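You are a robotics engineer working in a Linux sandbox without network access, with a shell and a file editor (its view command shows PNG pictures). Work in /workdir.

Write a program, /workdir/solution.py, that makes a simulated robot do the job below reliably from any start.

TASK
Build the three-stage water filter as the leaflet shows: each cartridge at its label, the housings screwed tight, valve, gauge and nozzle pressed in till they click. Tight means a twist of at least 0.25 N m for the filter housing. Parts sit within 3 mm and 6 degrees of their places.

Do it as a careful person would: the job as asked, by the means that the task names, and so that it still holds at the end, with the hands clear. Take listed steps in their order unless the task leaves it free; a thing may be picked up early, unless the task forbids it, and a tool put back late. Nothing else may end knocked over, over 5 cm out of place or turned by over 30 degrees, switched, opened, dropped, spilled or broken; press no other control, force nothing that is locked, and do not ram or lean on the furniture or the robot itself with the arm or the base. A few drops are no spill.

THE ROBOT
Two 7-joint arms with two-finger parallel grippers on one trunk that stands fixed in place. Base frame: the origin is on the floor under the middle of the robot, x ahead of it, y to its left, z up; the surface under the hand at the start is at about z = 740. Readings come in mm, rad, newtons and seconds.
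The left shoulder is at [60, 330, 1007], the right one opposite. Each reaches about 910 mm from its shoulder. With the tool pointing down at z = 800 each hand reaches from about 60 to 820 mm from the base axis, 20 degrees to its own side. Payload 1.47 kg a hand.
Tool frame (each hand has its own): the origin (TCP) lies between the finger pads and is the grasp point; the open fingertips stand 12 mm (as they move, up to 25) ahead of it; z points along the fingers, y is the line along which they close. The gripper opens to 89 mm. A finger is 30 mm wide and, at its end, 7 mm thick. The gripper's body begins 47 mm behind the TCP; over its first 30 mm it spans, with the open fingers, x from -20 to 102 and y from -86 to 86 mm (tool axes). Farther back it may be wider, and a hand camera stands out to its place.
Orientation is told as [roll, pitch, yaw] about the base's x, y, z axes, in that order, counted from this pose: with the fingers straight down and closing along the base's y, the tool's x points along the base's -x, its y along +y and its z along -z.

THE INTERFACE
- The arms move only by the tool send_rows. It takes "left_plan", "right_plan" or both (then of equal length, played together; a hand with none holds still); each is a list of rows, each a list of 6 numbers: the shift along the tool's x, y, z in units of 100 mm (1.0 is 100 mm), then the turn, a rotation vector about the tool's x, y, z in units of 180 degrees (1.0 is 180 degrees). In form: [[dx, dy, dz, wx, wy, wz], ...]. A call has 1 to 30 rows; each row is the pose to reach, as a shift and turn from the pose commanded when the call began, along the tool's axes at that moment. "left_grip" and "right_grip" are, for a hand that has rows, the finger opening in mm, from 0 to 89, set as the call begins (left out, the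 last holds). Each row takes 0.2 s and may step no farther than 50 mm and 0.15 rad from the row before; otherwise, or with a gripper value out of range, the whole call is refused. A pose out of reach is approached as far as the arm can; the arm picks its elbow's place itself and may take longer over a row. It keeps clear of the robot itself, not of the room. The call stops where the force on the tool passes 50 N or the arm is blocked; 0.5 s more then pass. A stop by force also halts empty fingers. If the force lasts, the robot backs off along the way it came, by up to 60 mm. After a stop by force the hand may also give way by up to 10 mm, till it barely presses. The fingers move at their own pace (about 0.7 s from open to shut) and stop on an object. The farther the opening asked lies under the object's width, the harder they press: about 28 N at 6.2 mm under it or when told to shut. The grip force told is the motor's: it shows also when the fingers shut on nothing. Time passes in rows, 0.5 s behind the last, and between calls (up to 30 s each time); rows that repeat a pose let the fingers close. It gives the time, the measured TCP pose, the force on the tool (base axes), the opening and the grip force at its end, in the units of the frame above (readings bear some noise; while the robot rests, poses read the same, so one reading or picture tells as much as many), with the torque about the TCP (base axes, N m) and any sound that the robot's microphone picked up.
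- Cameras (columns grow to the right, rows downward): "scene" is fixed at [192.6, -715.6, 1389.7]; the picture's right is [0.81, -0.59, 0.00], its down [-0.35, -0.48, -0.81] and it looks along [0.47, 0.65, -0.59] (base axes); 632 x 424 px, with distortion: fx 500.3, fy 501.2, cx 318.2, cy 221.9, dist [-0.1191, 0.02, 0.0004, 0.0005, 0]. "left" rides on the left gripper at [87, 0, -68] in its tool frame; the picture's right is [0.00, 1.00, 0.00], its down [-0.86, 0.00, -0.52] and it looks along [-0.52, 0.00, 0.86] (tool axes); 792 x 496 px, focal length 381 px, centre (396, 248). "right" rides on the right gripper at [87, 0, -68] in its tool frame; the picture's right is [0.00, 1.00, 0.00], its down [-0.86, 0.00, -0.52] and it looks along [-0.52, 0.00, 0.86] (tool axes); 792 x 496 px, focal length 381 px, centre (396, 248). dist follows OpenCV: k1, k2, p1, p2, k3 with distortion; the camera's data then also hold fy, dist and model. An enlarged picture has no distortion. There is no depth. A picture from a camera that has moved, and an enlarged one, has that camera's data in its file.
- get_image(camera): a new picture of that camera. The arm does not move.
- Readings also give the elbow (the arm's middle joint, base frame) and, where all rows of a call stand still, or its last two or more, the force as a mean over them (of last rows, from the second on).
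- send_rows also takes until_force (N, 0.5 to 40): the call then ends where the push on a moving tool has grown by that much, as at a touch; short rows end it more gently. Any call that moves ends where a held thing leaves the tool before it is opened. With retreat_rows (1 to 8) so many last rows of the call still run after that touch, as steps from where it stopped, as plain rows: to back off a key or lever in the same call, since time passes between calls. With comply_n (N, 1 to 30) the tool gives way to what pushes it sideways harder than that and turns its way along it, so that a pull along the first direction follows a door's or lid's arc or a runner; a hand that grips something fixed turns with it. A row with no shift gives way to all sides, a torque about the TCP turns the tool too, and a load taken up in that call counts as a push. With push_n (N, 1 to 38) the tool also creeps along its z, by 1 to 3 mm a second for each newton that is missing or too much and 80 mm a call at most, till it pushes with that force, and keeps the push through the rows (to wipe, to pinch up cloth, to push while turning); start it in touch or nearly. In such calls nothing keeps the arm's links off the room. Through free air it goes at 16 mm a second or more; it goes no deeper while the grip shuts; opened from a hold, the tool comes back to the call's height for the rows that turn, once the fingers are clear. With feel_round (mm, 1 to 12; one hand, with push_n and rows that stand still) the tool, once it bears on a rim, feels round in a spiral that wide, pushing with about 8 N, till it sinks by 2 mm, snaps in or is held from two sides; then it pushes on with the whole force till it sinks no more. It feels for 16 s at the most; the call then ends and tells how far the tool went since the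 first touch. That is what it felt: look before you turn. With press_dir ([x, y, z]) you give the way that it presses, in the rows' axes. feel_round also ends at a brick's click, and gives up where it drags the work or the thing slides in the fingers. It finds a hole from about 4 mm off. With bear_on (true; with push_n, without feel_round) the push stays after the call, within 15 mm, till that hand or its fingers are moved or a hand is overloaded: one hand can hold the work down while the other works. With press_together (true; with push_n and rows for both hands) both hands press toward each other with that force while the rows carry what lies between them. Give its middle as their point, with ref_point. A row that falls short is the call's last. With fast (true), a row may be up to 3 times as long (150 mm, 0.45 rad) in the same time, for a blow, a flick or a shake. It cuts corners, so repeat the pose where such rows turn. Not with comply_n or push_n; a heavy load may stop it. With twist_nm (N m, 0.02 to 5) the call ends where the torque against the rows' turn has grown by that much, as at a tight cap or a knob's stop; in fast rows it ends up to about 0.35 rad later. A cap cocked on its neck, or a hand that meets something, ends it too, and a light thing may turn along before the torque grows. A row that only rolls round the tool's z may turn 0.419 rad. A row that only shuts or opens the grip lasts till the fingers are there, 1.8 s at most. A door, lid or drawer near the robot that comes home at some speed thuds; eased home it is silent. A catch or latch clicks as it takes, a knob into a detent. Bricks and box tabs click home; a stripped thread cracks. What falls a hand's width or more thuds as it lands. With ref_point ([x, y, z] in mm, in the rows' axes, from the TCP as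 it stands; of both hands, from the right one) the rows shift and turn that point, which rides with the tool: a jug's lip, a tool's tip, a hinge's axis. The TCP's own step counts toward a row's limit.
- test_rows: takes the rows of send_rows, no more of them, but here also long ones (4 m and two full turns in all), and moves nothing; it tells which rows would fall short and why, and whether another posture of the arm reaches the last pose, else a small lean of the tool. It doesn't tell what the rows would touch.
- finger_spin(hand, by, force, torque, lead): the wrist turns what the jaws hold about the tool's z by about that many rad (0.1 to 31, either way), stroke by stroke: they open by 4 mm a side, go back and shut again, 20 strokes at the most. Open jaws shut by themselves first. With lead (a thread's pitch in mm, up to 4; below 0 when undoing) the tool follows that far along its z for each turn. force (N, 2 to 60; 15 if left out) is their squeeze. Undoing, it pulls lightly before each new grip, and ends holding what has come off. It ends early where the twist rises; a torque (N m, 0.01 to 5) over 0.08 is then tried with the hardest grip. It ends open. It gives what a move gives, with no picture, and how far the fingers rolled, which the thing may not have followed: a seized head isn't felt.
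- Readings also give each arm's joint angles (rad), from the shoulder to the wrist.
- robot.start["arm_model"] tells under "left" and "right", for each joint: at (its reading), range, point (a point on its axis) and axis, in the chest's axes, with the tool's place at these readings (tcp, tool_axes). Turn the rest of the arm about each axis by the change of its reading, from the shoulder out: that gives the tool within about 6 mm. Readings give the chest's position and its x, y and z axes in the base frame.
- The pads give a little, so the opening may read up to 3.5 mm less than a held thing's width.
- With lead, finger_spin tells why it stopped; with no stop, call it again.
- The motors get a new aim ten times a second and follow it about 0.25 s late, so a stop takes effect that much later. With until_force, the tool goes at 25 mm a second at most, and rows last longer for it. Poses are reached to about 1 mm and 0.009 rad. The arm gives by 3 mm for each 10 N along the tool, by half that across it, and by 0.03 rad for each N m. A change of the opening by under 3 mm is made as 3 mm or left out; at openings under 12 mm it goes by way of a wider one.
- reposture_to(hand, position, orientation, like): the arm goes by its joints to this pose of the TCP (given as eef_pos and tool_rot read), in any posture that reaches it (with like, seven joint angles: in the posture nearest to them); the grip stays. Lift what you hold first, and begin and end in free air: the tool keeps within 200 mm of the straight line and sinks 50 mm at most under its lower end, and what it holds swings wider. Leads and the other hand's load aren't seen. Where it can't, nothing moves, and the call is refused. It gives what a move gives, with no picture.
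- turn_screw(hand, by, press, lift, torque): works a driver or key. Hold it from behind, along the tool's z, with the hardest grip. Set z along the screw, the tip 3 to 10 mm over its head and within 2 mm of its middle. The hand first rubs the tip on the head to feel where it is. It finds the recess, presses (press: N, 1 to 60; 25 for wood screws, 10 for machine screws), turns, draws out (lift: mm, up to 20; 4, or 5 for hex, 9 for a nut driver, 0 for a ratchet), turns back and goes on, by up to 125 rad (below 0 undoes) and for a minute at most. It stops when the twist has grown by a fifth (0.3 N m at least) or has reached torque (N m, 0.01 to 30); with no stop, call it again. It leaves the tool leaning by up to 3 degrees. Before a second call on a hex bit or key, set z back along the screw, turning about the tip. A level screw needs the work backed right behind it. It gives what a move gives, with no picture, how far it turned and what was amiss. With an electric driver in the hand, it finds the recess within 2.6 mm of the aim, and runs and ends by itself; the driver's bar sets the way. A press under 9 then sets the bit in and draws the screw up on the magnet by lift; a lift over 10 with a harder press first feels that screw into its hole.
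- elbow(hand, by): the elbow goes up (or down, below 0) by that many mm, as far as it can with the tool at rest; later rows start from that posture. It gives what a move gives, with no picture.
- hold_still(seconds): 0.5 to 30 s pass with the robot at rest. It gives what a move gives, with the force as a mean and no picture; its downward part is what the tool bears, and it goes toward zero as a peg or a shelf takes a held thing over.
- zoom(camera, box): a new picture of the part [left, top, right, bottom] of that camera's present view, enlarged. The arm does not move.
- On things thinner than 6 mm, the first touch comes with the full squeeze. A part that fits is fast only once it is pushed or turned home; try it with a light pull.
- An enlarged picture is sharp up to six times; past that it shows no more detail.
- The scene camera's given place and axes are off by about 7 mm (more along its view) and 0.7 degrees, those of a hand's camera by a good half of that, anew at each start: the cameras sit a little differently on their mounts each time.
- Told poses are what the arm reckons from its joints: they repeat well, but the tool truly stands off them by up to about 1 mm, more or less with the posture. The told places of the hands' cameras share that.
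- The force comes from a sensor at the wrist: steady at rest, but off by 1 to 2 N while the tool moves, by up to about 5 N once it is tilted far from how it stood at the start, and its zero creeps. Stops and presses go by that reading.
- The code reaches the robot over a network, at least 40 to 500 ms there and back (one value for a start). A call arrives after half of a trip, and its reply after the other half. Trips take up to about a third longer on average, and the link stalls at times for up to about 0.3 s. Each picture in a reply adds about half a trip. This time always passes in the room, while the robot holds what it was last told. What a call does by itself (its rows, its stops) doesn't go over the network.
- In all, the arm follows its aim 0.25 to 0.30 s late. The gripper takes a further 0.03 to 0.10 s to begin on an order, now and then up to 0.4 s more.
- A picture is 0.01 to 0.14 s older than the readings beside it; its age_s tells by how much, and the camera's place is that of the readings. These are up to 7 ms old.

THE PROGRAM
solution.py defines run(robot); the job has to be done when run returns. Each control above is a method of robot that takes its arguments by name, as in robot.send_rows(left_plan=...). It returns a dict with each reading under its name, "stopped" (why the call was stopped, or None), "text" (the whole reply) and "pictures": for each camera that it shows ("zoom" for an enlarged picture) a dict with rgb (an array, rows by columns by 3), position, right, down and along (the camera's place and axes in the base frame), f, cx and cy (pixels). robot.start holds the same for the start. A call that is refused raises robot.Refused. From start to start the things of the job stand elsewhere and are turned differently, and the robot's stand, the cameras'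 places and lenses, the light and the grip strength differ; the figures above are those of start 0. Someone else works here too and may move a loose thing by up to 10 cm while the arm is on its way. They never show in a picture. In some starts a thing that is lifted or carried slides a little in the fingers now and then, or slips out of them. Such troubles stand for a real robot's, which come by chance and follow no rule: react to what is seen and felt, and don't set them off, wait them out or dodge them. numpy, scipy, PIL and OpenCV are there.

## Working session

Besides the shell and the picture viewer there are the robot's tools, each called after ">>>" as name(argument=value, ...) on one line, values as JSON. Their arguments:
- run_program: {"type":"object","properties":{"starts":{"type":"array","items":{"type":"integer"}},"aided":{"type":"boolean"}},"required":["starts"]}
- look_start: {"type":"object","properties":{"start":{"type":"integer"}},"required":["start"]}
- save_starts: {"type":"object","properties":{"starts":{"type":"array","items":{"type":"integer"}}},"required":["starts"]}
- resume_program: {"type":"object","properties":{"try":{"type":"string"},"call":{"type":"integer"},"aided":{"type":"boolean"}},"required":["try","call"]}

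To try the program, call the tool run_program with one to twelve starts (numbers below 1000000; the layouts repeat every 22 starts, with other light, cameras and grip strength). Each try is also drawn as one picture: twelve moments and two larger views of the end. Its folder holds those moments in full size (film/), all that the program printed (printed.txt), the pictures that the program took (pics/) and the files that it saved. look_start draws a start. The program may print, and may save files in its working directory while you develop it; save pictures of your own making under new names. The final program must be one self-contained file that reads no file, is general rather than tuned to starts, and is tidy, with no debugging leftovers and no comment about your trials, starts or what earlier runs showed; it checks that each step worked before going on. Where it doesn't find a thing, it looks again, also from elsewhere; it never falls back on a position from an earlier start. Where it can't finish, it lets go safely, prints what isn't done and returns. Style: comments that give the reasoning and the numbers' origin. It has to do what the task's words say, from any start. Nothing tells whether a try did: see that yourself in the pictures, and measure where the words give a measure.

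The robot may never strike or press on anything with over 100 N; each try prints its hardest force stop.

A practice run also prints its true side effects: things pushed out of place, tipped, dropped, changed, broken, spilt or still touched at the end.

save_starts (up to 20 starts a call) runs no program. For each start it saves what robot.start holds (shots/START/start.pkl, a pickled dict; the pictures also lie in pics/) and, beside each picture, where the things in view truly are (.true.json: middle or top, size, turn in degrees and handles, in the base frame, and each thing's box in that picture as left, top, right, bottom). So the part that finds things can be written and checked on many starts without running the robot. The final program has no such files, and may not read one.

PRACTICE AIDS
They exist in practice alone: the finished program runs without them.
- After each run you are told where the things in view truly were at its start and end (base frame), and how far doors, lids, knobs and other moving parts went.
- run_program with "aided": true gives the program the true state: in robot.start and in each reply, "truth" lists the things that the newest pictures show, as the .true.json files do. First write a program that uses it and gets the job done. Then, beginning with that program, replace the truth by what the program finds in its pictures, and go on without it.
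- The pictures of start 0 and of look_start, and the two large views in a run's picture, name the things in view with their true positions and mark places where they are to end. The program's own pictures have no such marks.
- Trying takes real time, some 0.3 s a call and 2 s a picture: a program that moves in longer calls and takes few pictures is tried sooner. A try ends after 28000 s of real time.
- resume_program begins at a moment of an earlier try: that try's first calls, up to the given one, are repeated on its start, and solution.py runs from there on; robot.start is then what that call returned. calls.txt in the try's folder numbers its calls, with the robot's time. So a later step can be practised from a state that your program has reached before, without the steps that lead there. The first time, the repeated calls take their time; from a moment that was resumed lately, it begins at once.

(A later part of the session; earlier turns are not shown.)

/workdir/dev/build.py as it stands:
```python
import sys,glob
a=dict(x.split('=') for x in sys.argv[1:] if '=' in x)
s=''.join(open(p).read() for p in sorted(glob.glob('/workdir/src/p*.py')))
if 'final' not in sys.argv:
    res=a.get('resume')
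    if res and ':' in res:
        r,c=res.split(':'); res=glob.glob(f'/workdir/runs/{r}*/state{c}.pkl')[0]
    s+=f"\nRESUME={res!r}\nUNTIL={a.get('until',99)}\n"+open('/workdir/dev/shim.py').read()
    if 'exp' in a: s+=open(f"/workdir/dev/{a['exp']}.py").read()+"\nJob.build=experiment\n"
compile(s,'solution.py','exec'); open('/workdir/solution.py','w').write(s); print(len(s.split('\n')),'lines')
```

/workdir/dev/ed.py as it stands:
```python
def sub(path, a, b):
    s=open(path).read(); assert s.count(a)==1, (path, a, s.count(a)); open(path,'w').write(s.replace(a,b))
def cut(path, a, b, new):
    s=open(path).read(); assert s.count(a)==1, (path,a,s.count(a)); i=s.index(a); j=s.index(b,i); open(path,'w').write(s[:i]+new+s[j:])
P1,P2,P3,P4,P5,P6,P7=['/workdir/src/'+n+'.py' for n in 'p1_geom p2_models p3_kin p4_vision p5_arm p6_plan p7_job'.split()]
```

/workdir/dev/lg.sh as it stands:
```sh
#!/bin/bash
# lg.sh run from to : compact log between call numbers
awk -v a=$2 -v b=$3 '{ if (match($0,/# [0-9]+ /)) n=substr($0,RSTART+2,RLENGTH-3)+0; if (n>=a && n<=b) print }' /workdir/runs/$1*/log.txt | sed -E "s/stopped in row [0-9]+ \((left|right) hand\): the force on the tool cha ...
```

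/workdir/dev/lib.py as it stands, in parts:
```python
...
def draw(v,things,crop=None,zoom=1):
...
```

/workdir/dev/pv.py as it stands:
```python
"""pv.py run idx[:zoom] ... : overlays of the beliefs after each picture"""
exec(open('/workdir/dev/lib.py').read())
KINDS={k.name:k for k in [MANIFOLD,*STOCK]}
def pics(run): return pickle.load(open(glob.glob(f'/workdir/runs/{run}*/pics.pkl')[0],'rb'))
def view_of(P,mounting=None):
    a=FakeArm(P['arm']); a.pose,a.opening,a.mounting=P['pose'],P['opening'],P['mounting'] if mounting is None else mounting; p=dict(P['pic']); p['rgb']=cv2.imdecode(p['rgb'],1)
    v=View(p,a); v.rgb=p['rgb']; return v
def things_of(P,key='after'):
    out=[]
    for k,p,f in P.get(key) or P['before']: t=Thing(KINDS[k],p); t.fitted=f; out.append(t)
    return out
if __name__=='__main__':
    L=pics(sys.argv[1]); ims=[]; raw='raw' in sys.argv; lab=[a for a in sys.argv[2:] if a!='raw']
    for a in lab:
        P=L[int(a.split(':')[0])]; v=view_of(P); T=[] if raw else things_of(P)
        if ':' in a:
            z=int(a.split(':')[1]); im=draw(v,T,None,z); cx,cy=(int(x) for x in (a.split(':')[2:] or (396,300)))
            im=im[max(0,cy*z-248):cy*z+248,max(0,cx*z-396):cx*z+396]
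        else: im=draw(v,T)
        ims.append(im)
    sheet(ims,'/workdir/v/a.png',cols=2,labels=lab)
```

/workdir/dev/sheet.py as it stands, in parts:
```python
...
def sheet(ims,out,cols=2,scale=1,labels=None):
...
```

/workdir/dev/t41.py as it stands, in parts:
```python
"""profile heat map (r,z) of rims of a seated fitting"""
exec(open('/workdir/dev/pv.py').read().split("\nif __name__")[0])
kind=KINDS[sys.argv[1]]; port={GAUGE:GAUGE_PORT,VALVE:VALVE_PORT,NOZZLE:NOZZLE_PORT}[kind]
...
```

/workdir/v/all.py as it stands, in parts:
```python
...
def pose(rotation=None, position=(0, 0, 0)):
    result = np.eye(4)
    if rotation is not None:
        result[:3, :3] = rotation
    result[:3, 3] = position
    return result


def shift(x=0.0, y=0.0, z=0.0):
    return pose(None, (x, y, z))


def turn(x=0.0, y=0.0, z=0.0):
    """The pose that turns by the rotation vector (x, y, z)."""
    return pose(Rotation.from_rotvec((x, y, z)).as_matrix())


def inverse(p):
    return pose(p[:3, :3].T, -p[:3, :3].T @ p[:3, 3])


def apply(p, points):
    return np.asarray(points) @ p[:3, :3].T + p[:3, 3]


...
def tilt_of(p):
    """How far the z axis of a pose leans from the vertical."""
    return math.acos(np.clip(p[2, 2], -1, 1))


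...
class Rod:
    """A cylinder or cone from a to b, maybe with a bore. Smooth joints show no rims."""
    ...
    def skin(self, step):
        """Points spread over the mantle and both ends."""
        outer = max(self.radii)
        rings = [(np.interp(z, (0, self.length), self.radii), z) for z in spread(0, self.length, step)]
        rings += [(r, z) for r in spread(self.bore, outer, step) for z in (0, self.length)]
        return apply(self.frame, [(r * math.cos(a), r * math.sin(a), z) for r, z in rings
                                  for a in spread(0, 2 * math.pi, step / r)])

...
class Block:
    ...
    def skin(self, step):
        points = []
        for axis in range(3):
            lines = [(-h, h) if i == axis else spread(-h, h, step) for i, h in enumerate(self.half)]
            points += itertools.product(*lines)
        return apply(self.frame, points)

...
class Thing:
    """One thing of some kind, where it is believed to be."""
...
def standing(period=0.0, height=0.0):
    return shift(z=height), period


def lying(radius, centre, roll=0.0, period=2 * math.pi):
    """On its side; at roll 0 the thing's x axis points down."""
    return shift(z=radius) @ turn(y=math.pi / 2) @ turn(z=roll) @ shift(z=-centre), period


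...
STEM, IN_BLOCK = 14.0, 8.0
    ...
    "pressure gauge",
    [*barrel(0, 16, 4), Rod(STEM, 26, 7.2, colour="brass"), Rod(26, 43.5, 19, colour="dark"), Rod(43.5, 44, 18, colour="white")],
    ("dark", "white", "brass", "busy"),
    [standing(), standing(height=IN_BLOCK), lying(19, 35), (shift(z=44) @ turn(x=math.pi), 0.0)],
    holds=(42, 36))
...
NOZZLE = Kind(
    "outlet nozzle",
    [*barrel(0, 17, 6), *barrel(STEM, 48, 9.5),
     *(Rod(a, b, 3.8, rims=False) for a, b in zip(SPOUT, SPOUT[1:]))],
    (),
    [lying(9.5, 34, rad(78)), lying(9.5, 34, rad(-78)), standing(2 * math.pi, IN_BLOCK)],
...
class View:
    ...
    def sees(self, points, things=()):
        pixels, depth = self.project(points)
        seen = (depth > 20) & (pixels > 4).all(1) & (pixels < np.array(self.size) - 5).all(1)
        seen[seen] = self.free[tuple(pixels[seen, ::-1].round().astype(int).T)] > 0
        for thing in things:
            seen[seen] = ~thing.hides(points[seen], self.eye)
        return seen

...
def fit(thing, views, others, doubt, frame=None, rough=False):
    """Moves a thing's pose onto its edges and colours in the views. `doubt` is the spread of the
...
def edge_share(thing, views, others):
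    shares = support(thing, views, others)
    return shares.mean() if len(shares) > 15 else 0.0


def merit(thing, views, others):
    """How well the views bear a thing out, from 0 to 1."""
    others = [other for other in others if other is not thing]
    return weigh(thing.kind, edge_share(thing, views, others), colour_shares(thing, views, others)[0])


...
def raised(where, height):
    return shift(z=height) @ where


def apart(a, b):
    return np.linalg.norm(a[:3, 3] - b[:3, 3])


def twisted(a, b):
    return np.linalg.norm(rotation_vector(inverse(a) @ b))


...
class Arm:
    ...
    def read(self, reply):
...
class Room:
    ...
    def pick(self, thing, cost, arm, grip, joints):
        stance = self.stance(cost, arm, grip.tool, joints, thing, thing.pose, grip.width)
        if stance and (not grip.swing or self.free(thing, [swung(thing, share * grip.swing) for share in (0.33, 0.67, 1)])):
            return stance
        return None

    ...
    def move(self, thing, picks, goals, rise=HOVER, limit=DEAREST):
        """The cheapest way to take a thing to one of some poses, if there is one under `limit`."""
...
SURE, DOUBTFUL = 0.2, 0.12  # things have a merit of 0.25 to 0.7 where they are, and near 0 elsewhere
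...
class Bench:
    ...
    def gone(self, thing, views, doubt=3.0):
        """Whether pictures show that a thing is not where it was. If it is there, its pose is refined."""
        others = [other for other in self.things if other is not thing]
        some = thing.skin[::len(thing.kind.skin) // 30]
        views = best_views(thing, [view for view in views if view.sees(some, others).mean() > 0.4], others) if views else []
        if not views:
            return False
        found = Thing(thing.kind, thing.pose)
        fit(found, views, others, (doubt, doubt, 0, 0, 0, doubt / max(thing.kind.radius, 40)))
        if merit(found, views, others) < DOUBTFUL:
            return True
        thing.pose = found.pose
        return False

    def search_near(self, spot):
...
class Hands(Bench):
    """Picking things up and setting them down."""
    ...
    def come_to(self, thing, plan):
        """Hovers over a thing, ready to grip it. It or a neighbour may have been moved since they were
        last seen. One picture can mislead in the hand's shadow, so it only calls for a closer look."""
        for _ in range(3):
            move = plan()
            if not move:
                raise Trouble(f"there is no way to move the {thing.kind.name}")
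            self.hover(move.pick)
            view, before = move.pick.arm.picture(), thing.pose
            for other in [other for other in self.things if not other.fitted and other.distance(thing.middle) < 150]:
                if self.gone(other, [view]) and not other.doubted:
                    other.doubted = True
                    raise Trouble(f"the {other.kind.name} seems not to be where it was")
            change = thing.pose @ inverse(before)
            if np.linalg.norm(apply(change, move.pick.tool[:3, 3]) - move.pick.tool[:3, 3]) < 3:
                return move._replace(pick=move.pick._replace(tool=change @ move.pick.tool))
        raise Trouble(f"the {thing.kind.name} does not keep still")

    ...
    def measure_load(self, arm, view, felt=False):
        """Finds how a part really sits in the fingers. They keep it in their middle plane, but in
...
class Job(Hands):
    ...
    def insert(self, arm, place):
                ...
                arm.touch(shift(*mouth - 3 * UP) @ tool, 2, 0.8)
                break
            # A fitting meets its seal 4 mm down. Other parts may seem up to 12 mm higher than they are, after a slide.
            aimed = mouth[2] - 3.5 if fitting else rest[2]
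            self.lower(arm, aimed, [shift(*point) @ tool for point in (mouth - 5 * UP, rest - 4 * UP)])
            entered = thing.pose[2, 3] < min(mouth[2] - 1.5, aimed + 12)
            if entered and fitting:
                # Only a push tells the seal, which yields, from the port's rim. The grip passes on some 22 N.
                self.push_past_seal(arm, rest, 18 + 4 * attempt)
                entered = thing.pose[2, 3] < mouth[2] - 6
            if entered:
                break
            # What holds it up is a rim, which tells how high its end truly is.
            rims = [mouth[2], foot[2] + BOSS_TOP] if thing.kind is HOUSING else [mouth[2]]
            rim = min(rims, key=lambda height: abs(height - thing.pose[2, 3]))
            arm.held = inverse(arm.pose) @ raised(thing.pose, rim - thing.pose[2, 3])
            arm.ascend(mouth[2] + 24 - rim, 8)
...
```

View /workdir/v/a.png

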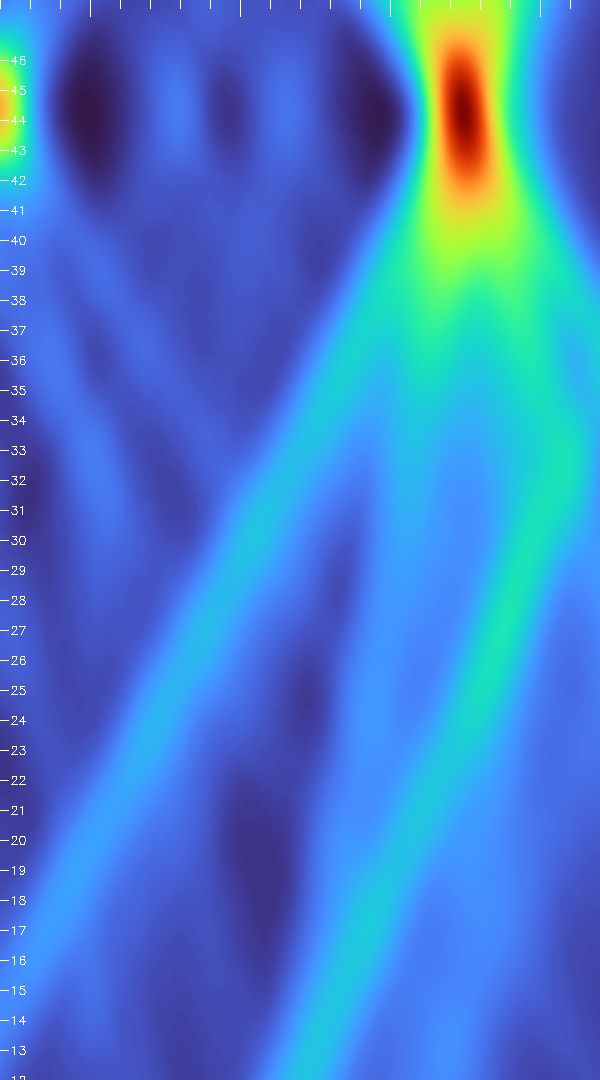

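```bash
cd /workdir && cat > dev/t42.py <<'EOF'
"""replays measure_load on recorded pictures: t42.py name runs..."""
exec(open('/workdir/dev/pv.py').read().split("\nif __name__")[0])
name=sys.argv[1]; E=[]
for d in sorted(glob.glob('/workdir/runs/0[4-9]*/pics.pkl')):
    r=d.split('/')[-2]
    if r<'042': continue
    for i,P in enumerate(pics(r)):
        if P['where'] not in('aim','push_past_seal') or P['load'] is None or not P['truth']: continue
        T=things_of(P,'before'); t=T[P['load']]
        if name not in t.kind.name: continue
        tr=[x for x in P['truth'] if x['name']==t.kind.name]
        if not tr: continue
        c=min(tr,key=lambda x:np.linalg.norm(np.array(x['centre'])-t.middle)); v=view_of(P); a=v.arm; a.load=t; a.held=inverse(a.pose)@t.pose
        h=Hands.__new__(Hands); h.things=T; out=[]
        p0=t.pose.copy(); e0=t.middle-c['centre']
        h.measure_load(a,v); e=t.middle-c['centre']; tl=math.degrees(tilt_of(t.pose)); sh=edge_share(t,[v],T)
        t.pose=raised(p0,-e0[2]); h.measure_load(a,v,True); e2=t.middle-c['centre']
        print(r,i,P['where'][:4],'lean',round(math.degrees(math.acos(-a.pose[2,2]))),'before',e0,'after',e,f"tilt {tl:.0f}/{c['tilt']} share {sh:.2f} | felt",e2,f'tilt {math.degrees(tilt_of(t.pose)):.0f}'); E.append(e)
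print(np.sqrt((np.array(E)**2).mean(0)))
EOF
python3 dev/t42.py gauge
cat > /tmp/e.py <<'EOF'
exec(open('/workdir/dev/ed.py').read())
sub(P2,'Rod(26, 43.5, 19, colour="dark"), Rod(43.5, 44, 18, colour="white")]','Rod(26.4, 43, 18.8, colour="dark"), Rod(43.9, 44.2, 17.4, colour="white")]')
EOF
python3 /tmp/e.py; python3 dev/t42.py gauge
```

```text
042_start1 132 aim lean 0 before [0.88 0.04 0.91] after [ 0.32 -0.23 -0.5 ] tilt 2/1 share 0.72 | felt [ 0.37  0.01 -0.37] tilt 2
042_start1 133 push lean 2 before [-0.32 -0.27 -1.26] after [-0.2  -0.57 -1.01] tilt 0/2 share 0.81 | felt [-0.08  0.11 -0.46] tilt 0
046_start2 82 aim lean 30 before [0.27 0.4  0.91] after [0.46 0.69 0.76] tilt 1/0 share 0.69 | felt [ 0.29 -0.15  0.54] tilt 1
046_start2 83 push lean 31 before [0.71 0.08 0.1 ] after [0.81 0.04 0.01] tilt 0/1 share 0.70 | felt [ 0.71 -0.04 -0.02] tilt 0
047_start5 84 aim lean 0 before [0.85 1.81 1.21] after [ 1.2   1.6  -0.51] tilt 2/1 share 0.68 | felt [ 0.98  1.44 -0.37] tilt 2
047_start5 85 push lean 2 before [ 1.33  0.36 -1.08] after [ 1.58  0.92 -1.02] tilt 0/2 share 0.74 | felt [ 0.99  0.48 -0.44] tilt 1
047_start8 88 aim lean 0 before [ 0.87  1.04 -0.09] after [ 0.04  0.65 -1.26] tilt 2/0 share 0.82 | felt [-0.15 -0.   -0.68] tilt 3
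047_start8 89 push lean 2 before [-0.86  0.27 -0.96] after [-0.37  0.18 -0.81] tilt 0/2 share 0.89 | felt [-0.52 -0.24 -0.43] tilt 0
048_start126 92 aim lean 15 before [-0.15 -0.18  0.03] after [-1.24 -0.9  -2.36] tilt 2/0 share 0.82 | felt [-0.16  0.15 -0.69] tilt 4
048_start126 93 push lean 13 before [-2.04 -0.95 -1.78] after [-1.45 -0.77 -1.96] tilt 1/2 share 0.81 | felt [-0.78 -0.15 -0.81] tilt 2
048_start126 123 aim lean 40 before [ 0.21  2.96 -1.4 ] after [-0.    3.55 -2.49] tilt 2/8 share 0.53 | felt [-0.07  1.82  0.52] tilt 7
048_start126 124 push lean 42 before [ 0.18  3.49 -2.53] after [-0.32  3.4  -2.31] tilt 0/10 share 0.61 | felt [-0.04  4.47  0.27] tilt 7
048_start126 135 aim lean 30 before [0.63 0.07 0.77] after [ 0.23 -0.19  0.37] tilt 1/0 share 0.78 | felt [ 0.54 -0.38  0.27] tilt 1
048_start126 136 push lean 31 before [-0.28  0.15 -0.36] after [-0.42  0.08  0.54] tilt 0/1 share 0.63 | felt [-0.13 -0.11  0.45] tilt 0
049_start123 95 aim lean 50 before [0.64 1.35 1.12] after [ 0.26  1.36 -0.06] tilt 0/0 share 0.43 | felt [ 1.22  1.64 -0.08] tilt 0
049_start123 96 push lean 50 before [ 0.22  1.1  -0.46] after [0.23 0.25 0.13] tilt 1/0 share 0.49 | felt [-0.41 -1.92  0.4 ] tilt 1
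050_start116 92 aim lean 15 before [-0.93 -0.23  0.84] after [-1.69 -1.33 -2.51] tilt 2/0 share 0.75 | felt [ 0.05  0.26 -0.3 ] tilt 6
050_start116 93 push lean 14 before [-1.32 -1.96 -2.83] after [-0.94 -1.56 -2.83] tilt 1/1 share 0.78 | felt [ 0.89 -0.18 -0.5 ] tilt 5
050_start116 94 aim lean 13 before [-1.44 -1.14  0.3 ] after [-1.59 -1.23 -3.52] tilt 2/1 share 0.77 | felt [ 0.99  0.63 -0.29] tilt 7
050_start116 107 aim lean 40 before [-0.98 -0.05  0.04] after [-1.28  0.06 -0.1 ] tilt 1/1 share 0.73 | felt [-1.23  0.02 -0.11] tilt 1
050_start116 108 push lean 41 before [-1.52  0.13 -0.7 ] after [-1.39  0.24 -0.62] tilt 0/1 share 0.80 | felt [-1.37  0.22 -0.6 ] tilt 0
050_start130 82 aim lean 40 before [0.59 0.61 0.95] after [1.37 3.01 1.01] tilt 1/0 share 0.50 | felt [1.37 3.02 0.98] tilt 1
050_start130 83 push lean 39 before [0.7  3.33 3.42] after [ 0.98  3.59 -0.25] tilt 2/1 share 0.56 | felt [0.73 2.79 0.16] tilt 1
[0.97 1.61 1.54]
042_start1 132 aim lean 0 before [0.89 0.06 1.01] after [0.47 0.13 0.22] tilt 0/1 share 0.81 | felt [ 0.42 -0.06  0.05] tilt 0
042_start1 133 push lean 2 before [-0.32 -0.25 -1.16] after [-0.02 -0.09 -0.21] tilt 2/2 share 0.86 | felt [ 0.03  0.12 -0.  ] tilt 2
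046_start2 82 aim lean 30 before [0.27 0.41 1.01] after [0.37 0.38 0.5 ] tilt 0/0 share 0.64 | felt [ 0.21 -0.34  0.31] tilt 0
046_start2 83 push lean 31 before [0.71 0.1  0.2 ] after [ 0.75 -0.27 -0.25] tilt 1/1 share 0.66 | felt [ 0.73 -0.37 -0.25] tilt 1
047_start5 84 aim lean 0 before [0.85 1.79 1.31] after [0.81 1.39 0.15] tilt 0/1 share 0.74 | felt [0.92 1.46 0.02] tilt 0
047_start5 85 push lean 2 before [ 1.32  0.35 -0.98] after [ 1.18  0.82 -0.42] tilt 2/2 share 0.78 | felt [ 1.01  0.64 -0.12] tilt 2
047_start8 88 aim lean 0 before [0.87 1.05 0.01] after [-0.05  0.32 -0.54] tilt 0/0 share 0.81 | felt [-0.15 -0.04 -0.23] tilt 0
047_start8 89 push lean 2 before [-0.85  0.28 -0.86] after [-0.47 -0.29 -0.01] tilt 2/2 share 0.85 | felt [-0.5  -0.37  0.11] tilt 2
048_start126 92 aim lean 15 before [-0.16 -0.19  0.13] after [-0.34 -0.08  0.09] tilt 1/0 share 0.81 | felt [-0.33 -0.07  0.05] tilt 1
048_start126 93 push lean 13 before [-2.05 -0.96 -1.68] after [-0.96 -0.37 -0.34] tilt 1/2 share 0.82 | felt [-0.8  -0.22  0.03] tilt 1
048_start126 123 aim lean 40 before [ 0.21  2.98 -1.3 ] after [-0.44  3.17 -2.35] tilt 1/8 share 0.43 | felt [-0.78 -0.    0.27] tilt 8
048_start126 124 push lean 42 before [ 0.18  3.5  -2.43] after [-0.35  3.23 -2.24] tilt 1/10 share 0.47 | felt [-0.9   0.3   0.48] tilt 10
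048_start126 135 aim lean 30 before [0.62 0.08 0.87] after [ 0.4  -0.31  0.12] tilt 0/0 share 0.73 | felt [ 0.56 -0.4   0.07] tilt 0
048_start126 136 push lean 31 before [-0.29  0.16 -0.26] after [-0.1  -0.1   0.22] tilt 1/1 share 0.60 | felt [ 0.09 -0.19  0.21] tilt 1
049_start123 95 aim lean 50 before [0.64 1.36 1.22] after [ 0.63  1.63 -0.32] tilt 0/0 share 0.46 | felt [ 1.3   2.31 -0.35] tilt 0
049_start123 96 push lean 50 before [ 0.22  1.11 -0.36] after [0.48 1.14 0.25] tilt 0/0 share 0.43 | felt [-0.35 -1.76  0.26] tilt 1
050_start116 92 aim lean 15 before [-0.94 -0.24  0.94] after [-0.77 -0.5   0.04] tilt 1/0 share 0.78 | felt [-0.81 -0.54 -0.06] tilt 1
050_start116 93 push lean 14 before [-1.33 -1.97 -2.73] after [-0.43 -1.09 -1.08] tilt 1/1 share 0.82 | felt [-0.07 -0.78 -0.29] tilt 1
050_start116 94 aim lean 13 before [-1.45 -1.15  0.4 ] after [-0.58 -0.31 -0.95] tilt 1/1 share 0.80 | felt [-0.23 -0.   -0.46] tilt 1
050_start116 107 aim lean 40 before [-0.99 -0.04  0.14] after [-1.06 -0.05 -0.63] tilt 1/1 share 0.57 | felt [-1.06 -0.11  0.01] tilt 1
050_start116 108 push lean 41 before [-1.53  0.14 -0.6 ] after [-1.14  0.1  -1.01] tilt 0/1 share 0.66 | felt [-0.93 -0.05 -0.4 ] tilt 2
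050_start130 82 aim lean 40 before [0.59 0.62 1.05] after [-0.17  0.74  0.52] tilt 1/0 share 0.45 | felt [0.43 2.5  0.5 ] tilt 1
050_start130 83 push lean 39 before [0.69 3.34 3.52] after [ 0.99  3.69 -0.75] tilt 2/1 share 0.53 | felt [ 0.6   2.37 -0.14] tilt 0
[0.66 1.38 0.84]
```

```bash
cd /workdir && cat > dev/t40.py <<'EOF'
"""in-hand close-ups, refitted: t40.py run:idx ..."""
exec(open('/workdir/dev/pv.py').read().split("\nif __name__")[0])
ims=[]
for a in sys.argv[1:]:
    r,i=a.split(':'); P=pics(r)[int(i)]; v=view_of(P); T=things_of(P,'before'); t=T[P['load']]
    a=v.arm; a.load=t; a.held=inverse(a.pose)@t.pose; h=Hands.__new__(Hands); h.things=T; h.measure_load(a,v)
    ims+=[draw(v,[t],(t.middle,300),3)]
sheet(ims,'/workdir/v/a.png',cols=2)
EOF
python3 dev/t40.py 050_start130:82 049_start123:95 050_start116:107 046_start2:82
```

```text
(no output)
```

View /workdir/v/a.png

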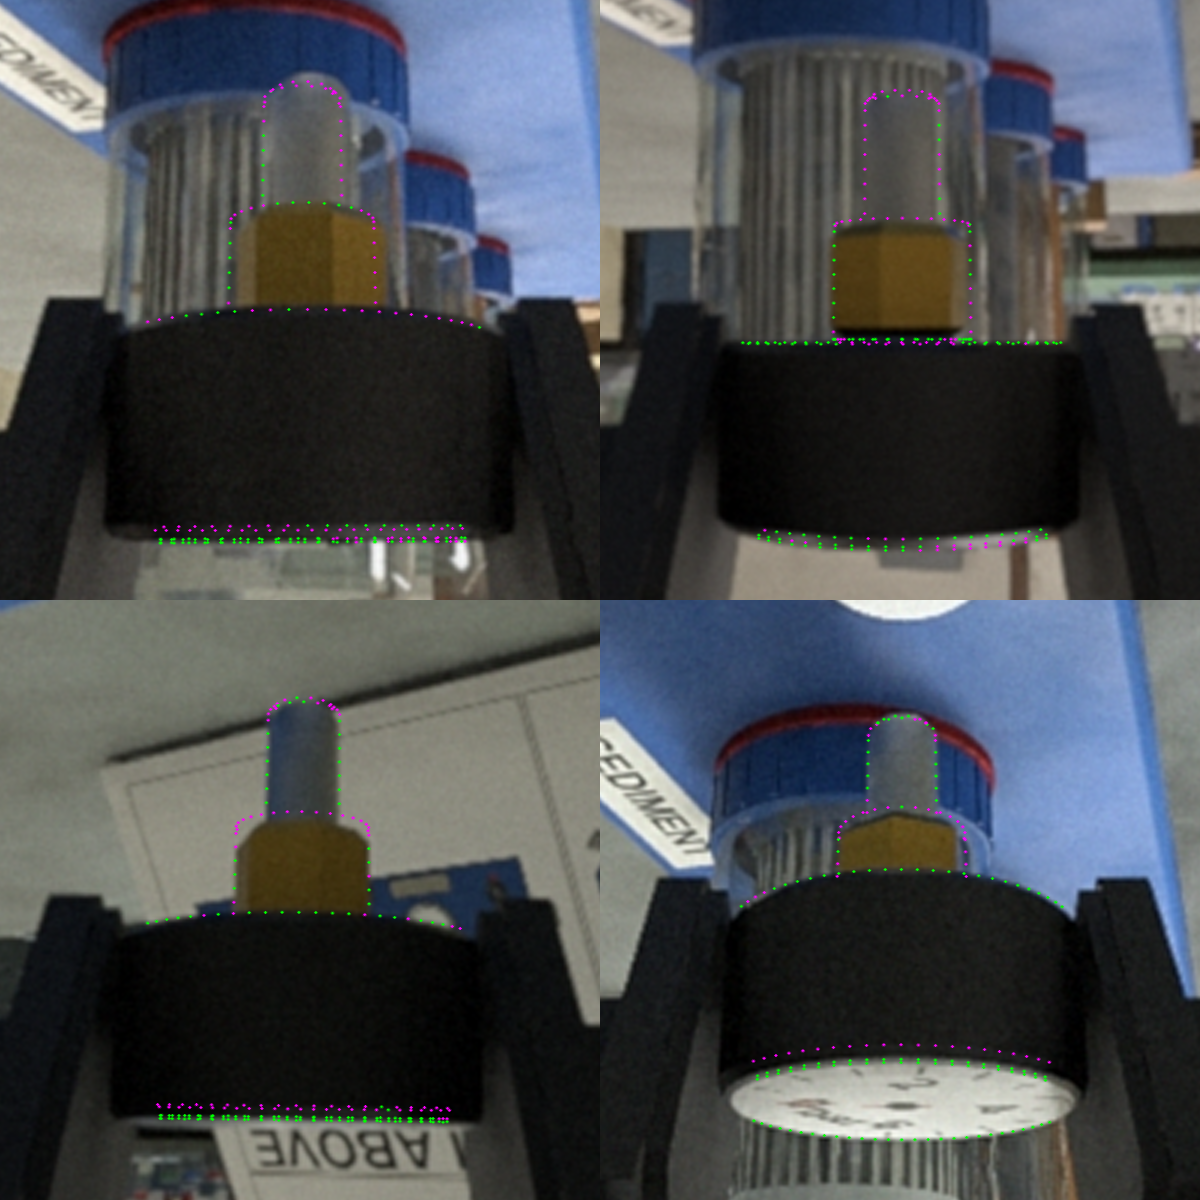

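```bash
cd /workdir && cat > /tmp/e.py <<'EOF'
exec(open('/workdir/dev/ed.py').read())
sub(P2,'[standing(), standing(height=IN_BLOCK), lying(19, 35), (shift(z=44)','[lying(19, 35), standing(), standing(height=IN_BLOCK), (shift(z=44)')
sub(P2,'Rod(STEM, 26, 7.2, colour="brass")','Rod(STEM + 0.5, 26.4, 7, colour="brass")')
EOF
python3 /tmp/e.py; python3 dev/t42.py gauge | tail -12; grep -n "nozzle" runs/050_start116/log.txt; dev/lg.sh 050_start116 735 856 | cut -c1-200 | head -90
```

```text
048_start126 135 aim lean 30 before [0.62 0.08 0.87] after [ 0.42 -0.3   0.12] tilt 0/0 share 0.77 | felt [ 0.53 -0.37  0.08] tilt 0
048_start126 136 push lean 31 before [-0.29  0.16 -0.26] after [-0.16 -0.08  0.23] tilt 1/1 share 0.61 | felt [ 0.1  -0.12  0.23] tilt 1
049_start123 95 aim lean 50 before [0.64 1.36 1.22] after [-0.41  1.91 -0.37] tilt 0/0 share 0.43 | felt [ 1.36  2.24 -0.36] tilt 0
049_start123 96 push lean 50 before [ 0.22  1.11 -0.36] after [0.48 1.34 0.21] tilt 0/0 share 0.43 | felt [-0.26 -0.95  0.14] tilt 0
050_start116 92 aim lean 15 before [-0.94 -0.24  0.94] after [-0.77 -0.5   0.04] tilt 1/0 share 0.78 | felt [-0.81 -0.54 -0.06] tilt 1
050_start116 93 push lean 14 before [-1.33 -1.97 -2.73] after [-0.43 -1.09 -1.08] tilt 1/1 share 0.82 | felt [-0.07 -0.78 -0.29] tilt 1
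050_start116 94 aim lean 13 before [-1.45 -1.15  0.4 ] after [-0.58 -0.31 -0.95] tilt 1/1 share 0.80 | felt [-0.23 -0.   -0.46] tilt 1
050_start116 107 aim lean 40 before [-0.99 -0.04  0.14] after [-1.05 -0.12 -0.61] tilt 1/1 share 0.60 | felt [-1.22 -0.05  0.02] tilt 1
050_start116 108 push lean 41 before [-1.53  0.14 -0.6 ] after [-1.42  0.21 -1.07] tilt 0/1 share 0.62 | felt [-1.51  0.26 -0.99] tilt 0
050_start130 82 aim lean 40 before [0.59 0.62 1.05] after [0.51 2.82 0.55] tilt 1/0 share 0.49 | felt [0.43 2.84 0.52] tilt 1
050_start130 83 push lean 39 before [0.69 3.34 3.52] after [ 0.76  3.55 -0.75] tilt 2/1 share 0.52 | felt [ 0.54  2.62 -0.15] tilt 0
[0.66 1.49 0.84]
77:    gone? outlet nozzle False moved 3.1 err [ 9.2 14.7 -3.6] tilt 90/93 yaw 54/-125.0
95:    gone? outlet nozzle False moved 2.0 err [ 6.2 16.1  0.4] tilt 90/90 yaw 64/-114.0
157:    gone? outlet nozzle False moved 2.6 err [ 6.8 18.7  0.4] tilt 90/90 yaw 66/-113.0
345:    gone? outlet nozzle False moved 2.7 err [ 5.8 16.3  0.4] tilt 90/90 yaw 64/-113.0
826:    gone? outlet nozzle False moved 2.8 err [ 5.1 13.6  0.4] tilt 90/90 yaw 64/-113.0
1062:==  14 outlet nozzle call 760 t 1826 cpu 304
1063:> take outlet nozzle
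1064:  > come_to outlet nozzle
1072:    gone? outlet nozzle False moved 3.1 err [ 7.8 15.1  0.4] tilt 90/90 yaw 65/-113.0
1079:    gone? outlet nozzle False moved 2.0 err [ 9.4 16.3  0.4] tilt 90/90 yaw 69/-113.0
1096:  gone? outlet nozzle False moved 6.2 err [18.5  3.7  0.4] tilt 90/90 yaw 9/-171.0
1097:> take outlet nozzle
1098:  > come_to outlet nozzle
1110:> insert outlet nozzle
1118:  > mouth outlet nozzle
1141:> seat outlet nozzle
1142:  > inspect outlet nozzle
1170:  > inspect outlet nozzle
 < inspect foot 771.2 err [-0.3 0.6 -0.8] tilt 2/0 yaw -85/-89.0
 # 742 1794s L send 1 {g: 52.0} [704.6 87.7 944.3] F [-0.4 0.7 0.6] Tz -0.05 w 51.6 
 # 745 1801s L send 2 [671.6 89.5 871.8] F [-0.5 0.8 0.6] Tz -0.06 w 51.6 
 # 746 1805s L send 18 {u: 5} [672.1 89.9 827. ] F [-0.3 0.5 0.6] Tz -0.05 w 51.6 
 # 747 1806s L send 1 {g: 0.0} [672.4 89.5 827.4] F [0.2 0.1 0.9] w 38.1 
 # 748 1808s L send 1 [672. 88.8 827.3] F [0.1 2.1 0.6] w 38.1 
 # 749 1809s L send 1 [671.9 88.7 827.3] F [0. 3.4 0.7] w 38.1 
 # 750 1810s L send 1 {g: 52.0} [671.8 87. 827.5] F [-0.5 0.4 0.4] Tz -0.05 w 51.6 
 # 751 1812s L send 7 [671.6 87.2 897.2] F [-0.3 0.7 0.4] Tz -0.06 w 51.6 
 > inspect pressure gauge
 # 753 1816s L send 1 {g: 89.0} [672.1 55.4 944.2] F [-0.2 0.4 0.5] Tz -0.06 w 88.3 
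 < inspect foot 771.5 err [-0.2 0.6 -0.6] tilt 2/0 yaw -87/-93.0
== 14 outlet nozzle call 760 t 1826 cpu 304
> take outlet nozzle
 > come_to outlet nozzle
 # 763 1861s R send 1 {g: 63.79} [ 249.8 -479.9 1129.6] F [ 0.3 0.1 -0.5] w 63.7 
 # 766 1867s R send 3 [ 708.3 -324.4 842.5] F [-0.1 -0.5 -0.6] w 63.7 
 # 767 picture 118 right come_to
 gone? outlet nozzle False moved 3.1 err [ 7.8 15.1 0.4] tilt 90/90 yaw 65/-113.0
 # 768 1876s R send 1 {g: 25.9} [ 708.5 -324.4 842.9] F [-0.1 -0.5 -0.4] w 25.7 
 # 769 1877s R send 3 [ 708.4 -324.8 903.8] F [ 0.1 -0.2 -0.4] w 25.7 
 # 771 1881s R send 3 [ 688.6 -308.1 843.4] F [-0.7 0.4 -0.8] w 25.7 
 # 772 picture 119 right come_to
 gone? fitting block False moved 2.4 
 gone? outlet nozzle False moved 2.0 err [ 9.4 16.3 0.4] tilt 90/90 yaw 69/-113.0
 < come_to right lean 31/31 cost 3.2 w 19 s 0 o 26 back 0/0 err [ 9.4 16.3 0.4] tilt 90/90 yaw 69/-113.0
 # 773 1883s R send 1 [ 690.6 -307.6 843.8] F [-0.6 0.4 -0.9] w 25.7 
 # 774 1889s R send 28 {u: 5} [ 690.5 -308.6 773. ] F [-0.7 0.8 -0.6] w 25.7 
 # 775 1890s R send 1 {g: 0.0} [ 690.4 -308.5 773.2] F [-0.9 0.9 -0.7] w 18.4 
 # 776 1893s R send 10 {u: 14} [ 690.8 -308.5 803.1] F [-0.7 0.6 -1.3] w 18.4 
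> set_down
 # 777 1895s R send 5 [ 689.9 -308.6 907. ] F [-0.5 0.2 -1.6] w 18.4 
 # 780 1901s R send 4 [431.6 7. 812.9] F [-0.3 0.8 -0.9] Tz 0.06 w 18.4 
 # 781 1908s R send 30 {u: 3} [431.9 7.3 777.4] F [-0.1 1.1 -0.6] w 18.4 TOUCH
 # 782 1909s R send 11 {u: 3} [431.9 7.2 776.9] F [-0.2 0.7 -1. ] Tz 0.05 w 18.4 TOUCH
 # 783 1910s R send 1 [432.1 7.4 778. ] F [ 0.1 0.9 -0.9] w 18.4 
 # 784 1912s R send 1 {g: 33.4} [432.1 7.3 777.9] F [ 0. 1. -0.6] w 33.2 
 # 785 1914s R send 7 [431.3 6.9 847.7] F [-0.4 0.7 -0.8] Tz 0.05 w 33.2 
 # 786 picture 120 right set_down
 gone? outlet nozzle False moved 6.2 err [18.5 3.7 0.4] tilt 90/90 yaw 9/-171.0
> take outlet nozzle
 > come_to outlet nozzle
 # 787 1916s R send 1 {g: 33.0} [431.4 6.8 847.4] F [-0.2 0.6 -0.8] w 33.2 
 # 788 1918s R send 3 [431.5 6.6 907.6] F [ 0.2 1.1 -0.9] w 33.2 
 # 791 1925s R send 3 [427.8 5.7 837.6] F [-1.1 1. -0.8] Tz 0.15 w 33.2 
 # 792 picture 121 right come_to
 < come_to right lean 60/30 cost 0.4 w 19 s 0 o 33 back 0/45 err [18.1 2.6 0.4] tilt 90/90 yaw 9/-171.0
 # 793 1926s R send 1 [426.9 4.6 837.8] F [-0.8 1.1 -1.3] Tz 0.1 w 33.2 
 # 794 1933s R send 28 {u: 5} [426.8 4.6 766.5] F [-1.2 0.9 -1.1] Tz 0.16 w 33.2 
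 # 795 1934s R send 1 {g: 0.0} [426.7 4.7 766.7] F [-1.3 1.1 -1. ] Tz 0.16 w 18.4 
 # 796 1937s R send 10 {u: 14} [427. 3.8 797.3] F [-1. 1.1 -1.9] Tz 0.13 w 18.4 
> insert outlet nozzle
 # 797 1939s R send 5 [427.2 4.6 902. ] F [-0.8 0.8 -2.2] Tz 0.12 w 18.4 
 # 800 1945s R send 3 [ 649.3 -262.7 851.9] F [ 0.4 -0.3 -0.4] w 18.4 
 # 801 picture 122 right aim
 > measure_load
 < measure_load [ 639. -248.8 809.8] share 0.55 err [16. 9.5 -0.8] tilt 0/0 yaw 45/-159.0
 > mouth outlet nozzle
 < mouth [ 0.8 -1.2 45.9]
 # 802 1947s R send 1 [ 650.6 -263.9 842.5] F [ 0.1 -0.3 -0.7] w 18.4 
 > lower
 # 803 1951s R send 16 {u: 3.5} [ 650.1 -263.3 825.7] F [-0.7 -0.3 -0.4] w 18.4 TOUCH
 # 804 1952s R send 3 {u: 3.5} [ 649.8 -263.3 825.2] F [-0.1 -0.1 -0.9] Tz 0.07 w 18.4 TOUCH
 # 805 picture 123 right push_past_seal
 > measure_load
 < measure_load [ 639.1 -249.1 784. ] share 0.45 err [15.4 10. -0.7] tilt 0/0 yaw 45/-159.0
 > press
 # 806 1954s R send 1 [ 649.9 -263.3 824.4] F [-3.9 -0.9 1.1] Tz 0.08 w 18.4 
 # 807 1955s R send 1 [ 649.8 -263.1 824.5] F [-6.5 -0.7 3.2] Tz 0.11 w 18.4 
 # 808 1956s R send 1 [ 649.8 -263.1 823.4] F [-9.3 -1.1 6. ] Tz 0.17 w 18.4 
 # 809 1958s R send 1 [ 650.3 -263.2 823.1] F [-14.4 -2.1 9.4] Tz 0.24 w 18.4 
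 # 810 1959s R send 1 [ 650.7 -263.8 822.7] F [-15.9 -1.8 10.6] Tz 0.27 w 18.9 
 # 811 1960s R send 1 [ 651.6 -264.4 822. ] F [-18.4 -2.9 13.1] Tz 0.33 w 18.9 
 # 812 1961s R send 1 [ 651.6 -264.6 821.7] F [-18.6 -4.6 14.4] Tz 0.36 w 19.2 
 # 813 1962s R send 1 [ 651.7 -264.7 818.9] F [-16.1 -6.2 11.6] Tz 0.31 w 19.2 
 # 814 1963s R send 1 [ 650.9 -264.8 818.9] F [ 1.2 -2.2 -1.3] Tz 0.08 w 18.9 
 # 815 1964s R send 1 [ 650.8 -264.8 818.9] F [ 1.8 -2.6 -2.7] Tz 0.05 w 18.9 
 # 816 1965s R send 1 {g: 33.4} [ 649.8 -262.8 820. ] F [-0.3 -0.1 -0.2] w 33.5 
 # 817 1967s R send 6 [ 662.2 -282.6 858.6] F [ 0. 0.1 -0.7] w 33.5 
 # 818 1969s R send 7 [ 662.3 -282. 928.3] F [ 0.1 0. -0.4] w 33.5 
> seat outlet nozzle
 > inspect outlet nozzle
 # 820 1972s R send 1 {g: 89.0} [ 655.3 -276. 943.9] F [-0.2 0.3 -0.4] w 88.8 
 < inspect foot 777.6 err [-0.3 0.1 -0.9] tilt 4/4 yaw -158/-159.0
 # 827 1985s R send 1 {g: 22.0} [ 667.1 -232.1 943.5] F [-0.2 0.2 -0.9] w 21.6 
 # 828 1986s R send 3 [ 642.3 -252.3 897. ] F [ 0.3 0.3 -0.2] w 21.6 
 # 829 1991s R send 18 {u: 5} [ 642.5 -251.5 851.3] F [-0.4 0.2 -0.5] w 21.6 
 # 830 1992s R send 1 {g: 0.0} [ 642.5 -251.6 851.6] F [-0.2 -0.1 -0.2] w 8.1 
 # 831 1995s R send 10 [ 639.2 -248.1 851.7] F [-0.5 0.7 -0.5] w 8.1 
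 > press
```

```bash
cd /workdir && cat > dev/t43.py <<'EOF'
"""lying nozzle: both sides of the spout in close pictures"""
exec(open('/workdir/dev/pv.py').read().split("\nif __name__")[0])
for d in sorted(glob.glob('/workdir/runs/0[4-9]*/pics.pkl')):
    r=d.split('/')[-2]
    if r<'042': continue
    for i,P in enumerate(pics(r)):
        if P['where'] not in('come_to','set_down') or not P['truth']: continue
        T=things_of(P); t=[t for t in T if t.kind is NOZZLE]; tr=[x for x in P['truth'] if x['name']==NOZZLE.name]
        if not t or not tr or t[0].fitted or abs(t[0].pose[2,2])>.3: continue
        t=t[0]; v=view_of(P)
        if np.linalg.norm(v.eye-t.middle)>260 or v.sees(t.skin[::20],[o for o in T if o is not t]).mean()<.4: continue
        up=t.pose[2,:3]; m=Thing(NOZZLE,t.pose@turn(z=2*math.atan2(up[1],up[0]))); fit(m,[v],[o for o in T if o is not t],(1,1,0,0,0,.02))
        O=[o for o in T if o is not t]
        print(r,i,f'{np.linalg.norm(v.eye-t.middle):.0f}',f'err {np.linalg.norm(t.middle-tr[0]["centre"]):.0f} merit {merit(t,[v],O):.2f} | mirrored err {np.linalg.norm(m.middle-tr[0]["centre"]):.0f} merit {merit(m,[v],O):.2f}')
EOF
python3 dev/t43.py; python3 dev/pv.py 050_start116 119:2:396:250 121:2:396:250
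```

```text
042_start1 83 198 err 1 merit 0.46 | mirrored err 19 merit 0.37
042_start1 84 199 err 2 merit 0.41 | mirrored err 21 merit 0.18
042_start1 140 198 err 2 merit 0.42 | mirrored err 21 merit 0.14
042_start2 37 150 err 1 merit 0.20 | mirrored err 20 merit 0.00
042_start2 39 236 err 1 merit 0.35 | mirrored err 21 merit 0.28
042_start2 40 238 err 1 merit 0.37 | mirrored err 21 merit 0.26
042_start2 42 148 err 2 merit 0.29 | mirrored err 21 merit 0.08
045_start5 28 207 err 2 merit 0.45 | mirrored err 18 merit 0.26
045_start5 30 205 err 2 merit 0.47 | mirrored err 18 merit 0.27
046_start2 39 151 err 1 merit 0.24 | mirrored err 20 merit 0.00
046_start2 41 237 err 1 merit 0.59 | mirrored err 20 merit 0.29
046_start2 43 147 err 2 merit 0.30 | mirrored err 21 merit 0.07
046_start2 44 144 err 1 merit 0.48 | mirrored err 20 merit 0.26
046_start2 93 202 err 3 merit 0.42 | mirrored err 17 merit 0.31
046_start2 94 203 err 3 merit 0.47 | mirrored err 17 merit 0.26
047_start5 30 256 err 1 merit 0.53 | mirrored err 20 merit 0.42
047_start5 43 205 err 1 merit 0.53 | mirrored err 20 merit 0.38
047_start5 44 206 err 1 merit 0.21 | mirrored err 20 merit 0.08
047_start5 72 247 err 1 merit 0.38 | mirrored err 20 merit 0.21
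047_start5 92 206 err 3 merit 0.38 | mirrored err 18 merit 0.19
047_start5 93 206 err 3 merit 0.39 | mirrored err 18 merit 0.21
047_start8 78 189 err 6 merit 0.31 | mirrored err 15 merit 0.30
047_start8 87 236 err 4 merit 0.28 | mirrored err 16 merit 0.13
047_start8 105 198 err 1 merit 0.48 | mirrored err 20 merit 0.31
047_start8 106 198 err 1 merit 0.48 | mirrored err 20 merit 0.26
048_start126 40 241 err 1 merit 0.49 | mirrored err 20 merit 0.25
048_start126 42 170 err 3 merit 0.54 | mirrored err 21 merit 0.32
048_start126 43 168 err 3 merit 0.52 | mirrored err 21 merit 0.33
048_start126 86 230 err 3 merit 0.51 | mirrored err 20 merit 0.35
048_start126 91 236 err 2 merit 0.65 | mirrored err 18 merit 0.28
048_start126 143 196 err 2 merit 0.48 | mirrored err 19 merit 0.30
049_start123 44 199 err 2 merit 0.46 | mirrored err 18 merit 0.20
049_start123 103 198 err 1 merit 0.41 | mirrored err 21 merit 0.30
050_start116 22 188 err 18 merit 0.32 | mirrored err 5 merit 0.39
050_start116 24 184 err 17 merit 0.27 | mirrored err 3 merit 0.48
050_start116 30 198 err 20 merit 0.19 | mirrored err 1 merit 0.35
050_start116 118 201 err 17 merit 0.25 | mirrored err 3 merit 0.48
050_start116 119 163 err 19 merit 0.13 | mirrored err 3 merit 0.19
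050_start116 120 160 err 19 merit 0.33 | mirrored err 1 merit 0.53
050_start116 121 201 err 18 merit 0.13 | mirrored err 2 merit 0.18
050_start130 22 254 err 1 merit 0.45 | mirrored err 20 merit 0.19
050_start130 24 250 err 2 merit 0.63 | mirrored err 21 merit 0.42
050_start130 28 240 err 2 merit 0.54 | mirrored err 21 merit 0.30
050_start130 34 216 err 3 merit 0.44 | mirrored err 21 merit 0.44
050_start130 102 199 err 1 merit 0.55 | mirrored err 21 merit 0.36
```

View /workdir/v/a.png

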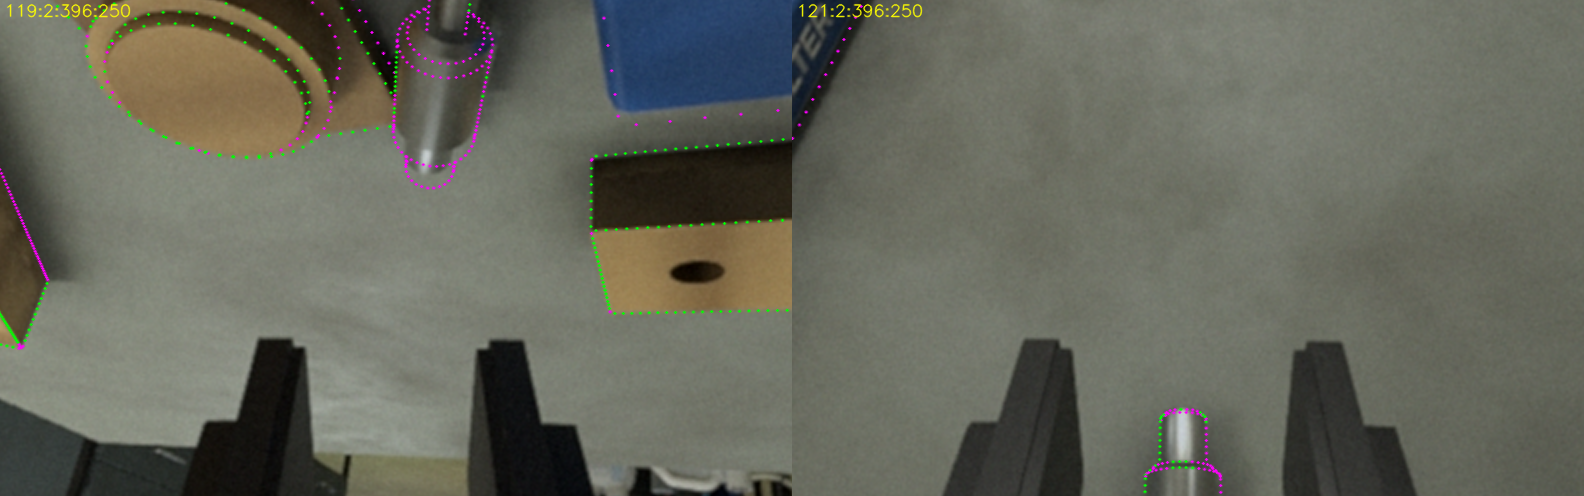

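```bash
cd /workdir && cat > /tmp/e.py <<'EOF'
exec(open('/workdir/dev/ed.py').read())
sub(P7,'''        found = Thing(thing.kind, thing.pose)
        fit(found, views, others, (doubt, doubt, 0, 0, 0, doubt / max(thing.kind.radius, 40)))
        if merit(found, views, others) < DOUBTFUL:
            return True
        thing.pose = found.pose
        return False
''','''        guesses = [Thing(thing.kind, thing.pose)]
        if thing.kind is NOZZLE and abs(thing.pose[2, 2]) < 0.3:  # from afar, a shadow may have passed for its thin spout
            guesses.append(Thing(NOZZLE, thing.pose @ turn(z=2 * math.atan2(*thing.pose[2, 1::-1]))))
        for guess in guesses:
            fit(guess, views, others, (doubt, doubt, 0, 0, 0, doubt / max(thing.kind.radius, 40)))
        worth = [merit(guess, views, others) - 0.04 * i for i, guess in enumerate(guesses)]
        if max(worth) < DOUBTFUL:
            return True
        thing.pose = guesses[np.argmax(worth)].pose
        return False
''')
sub(P7,'''            change = thing.pose @ inverse(before)
            if np.linalg.norm(apply(change, move.pick.tool[:3, 3]) - move.pick.tool[:3, 3]) < 3:
                return move._replace(pick=move.pick._replace(tool=change @ move.pick.tool))
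''','''            tool = thing.pose @ inverse(before) @ move.pick.tool
            if apart(tool, move.pick.tool) < 3 and twisted(tool, move.pick.tool) < 0.3:
                return move._replace(pick=move.pick._replace(tool=tool))
''')
EOF
python3 /tmp/e.py; python3 dev/build.py
```

```text
2412 lines
```

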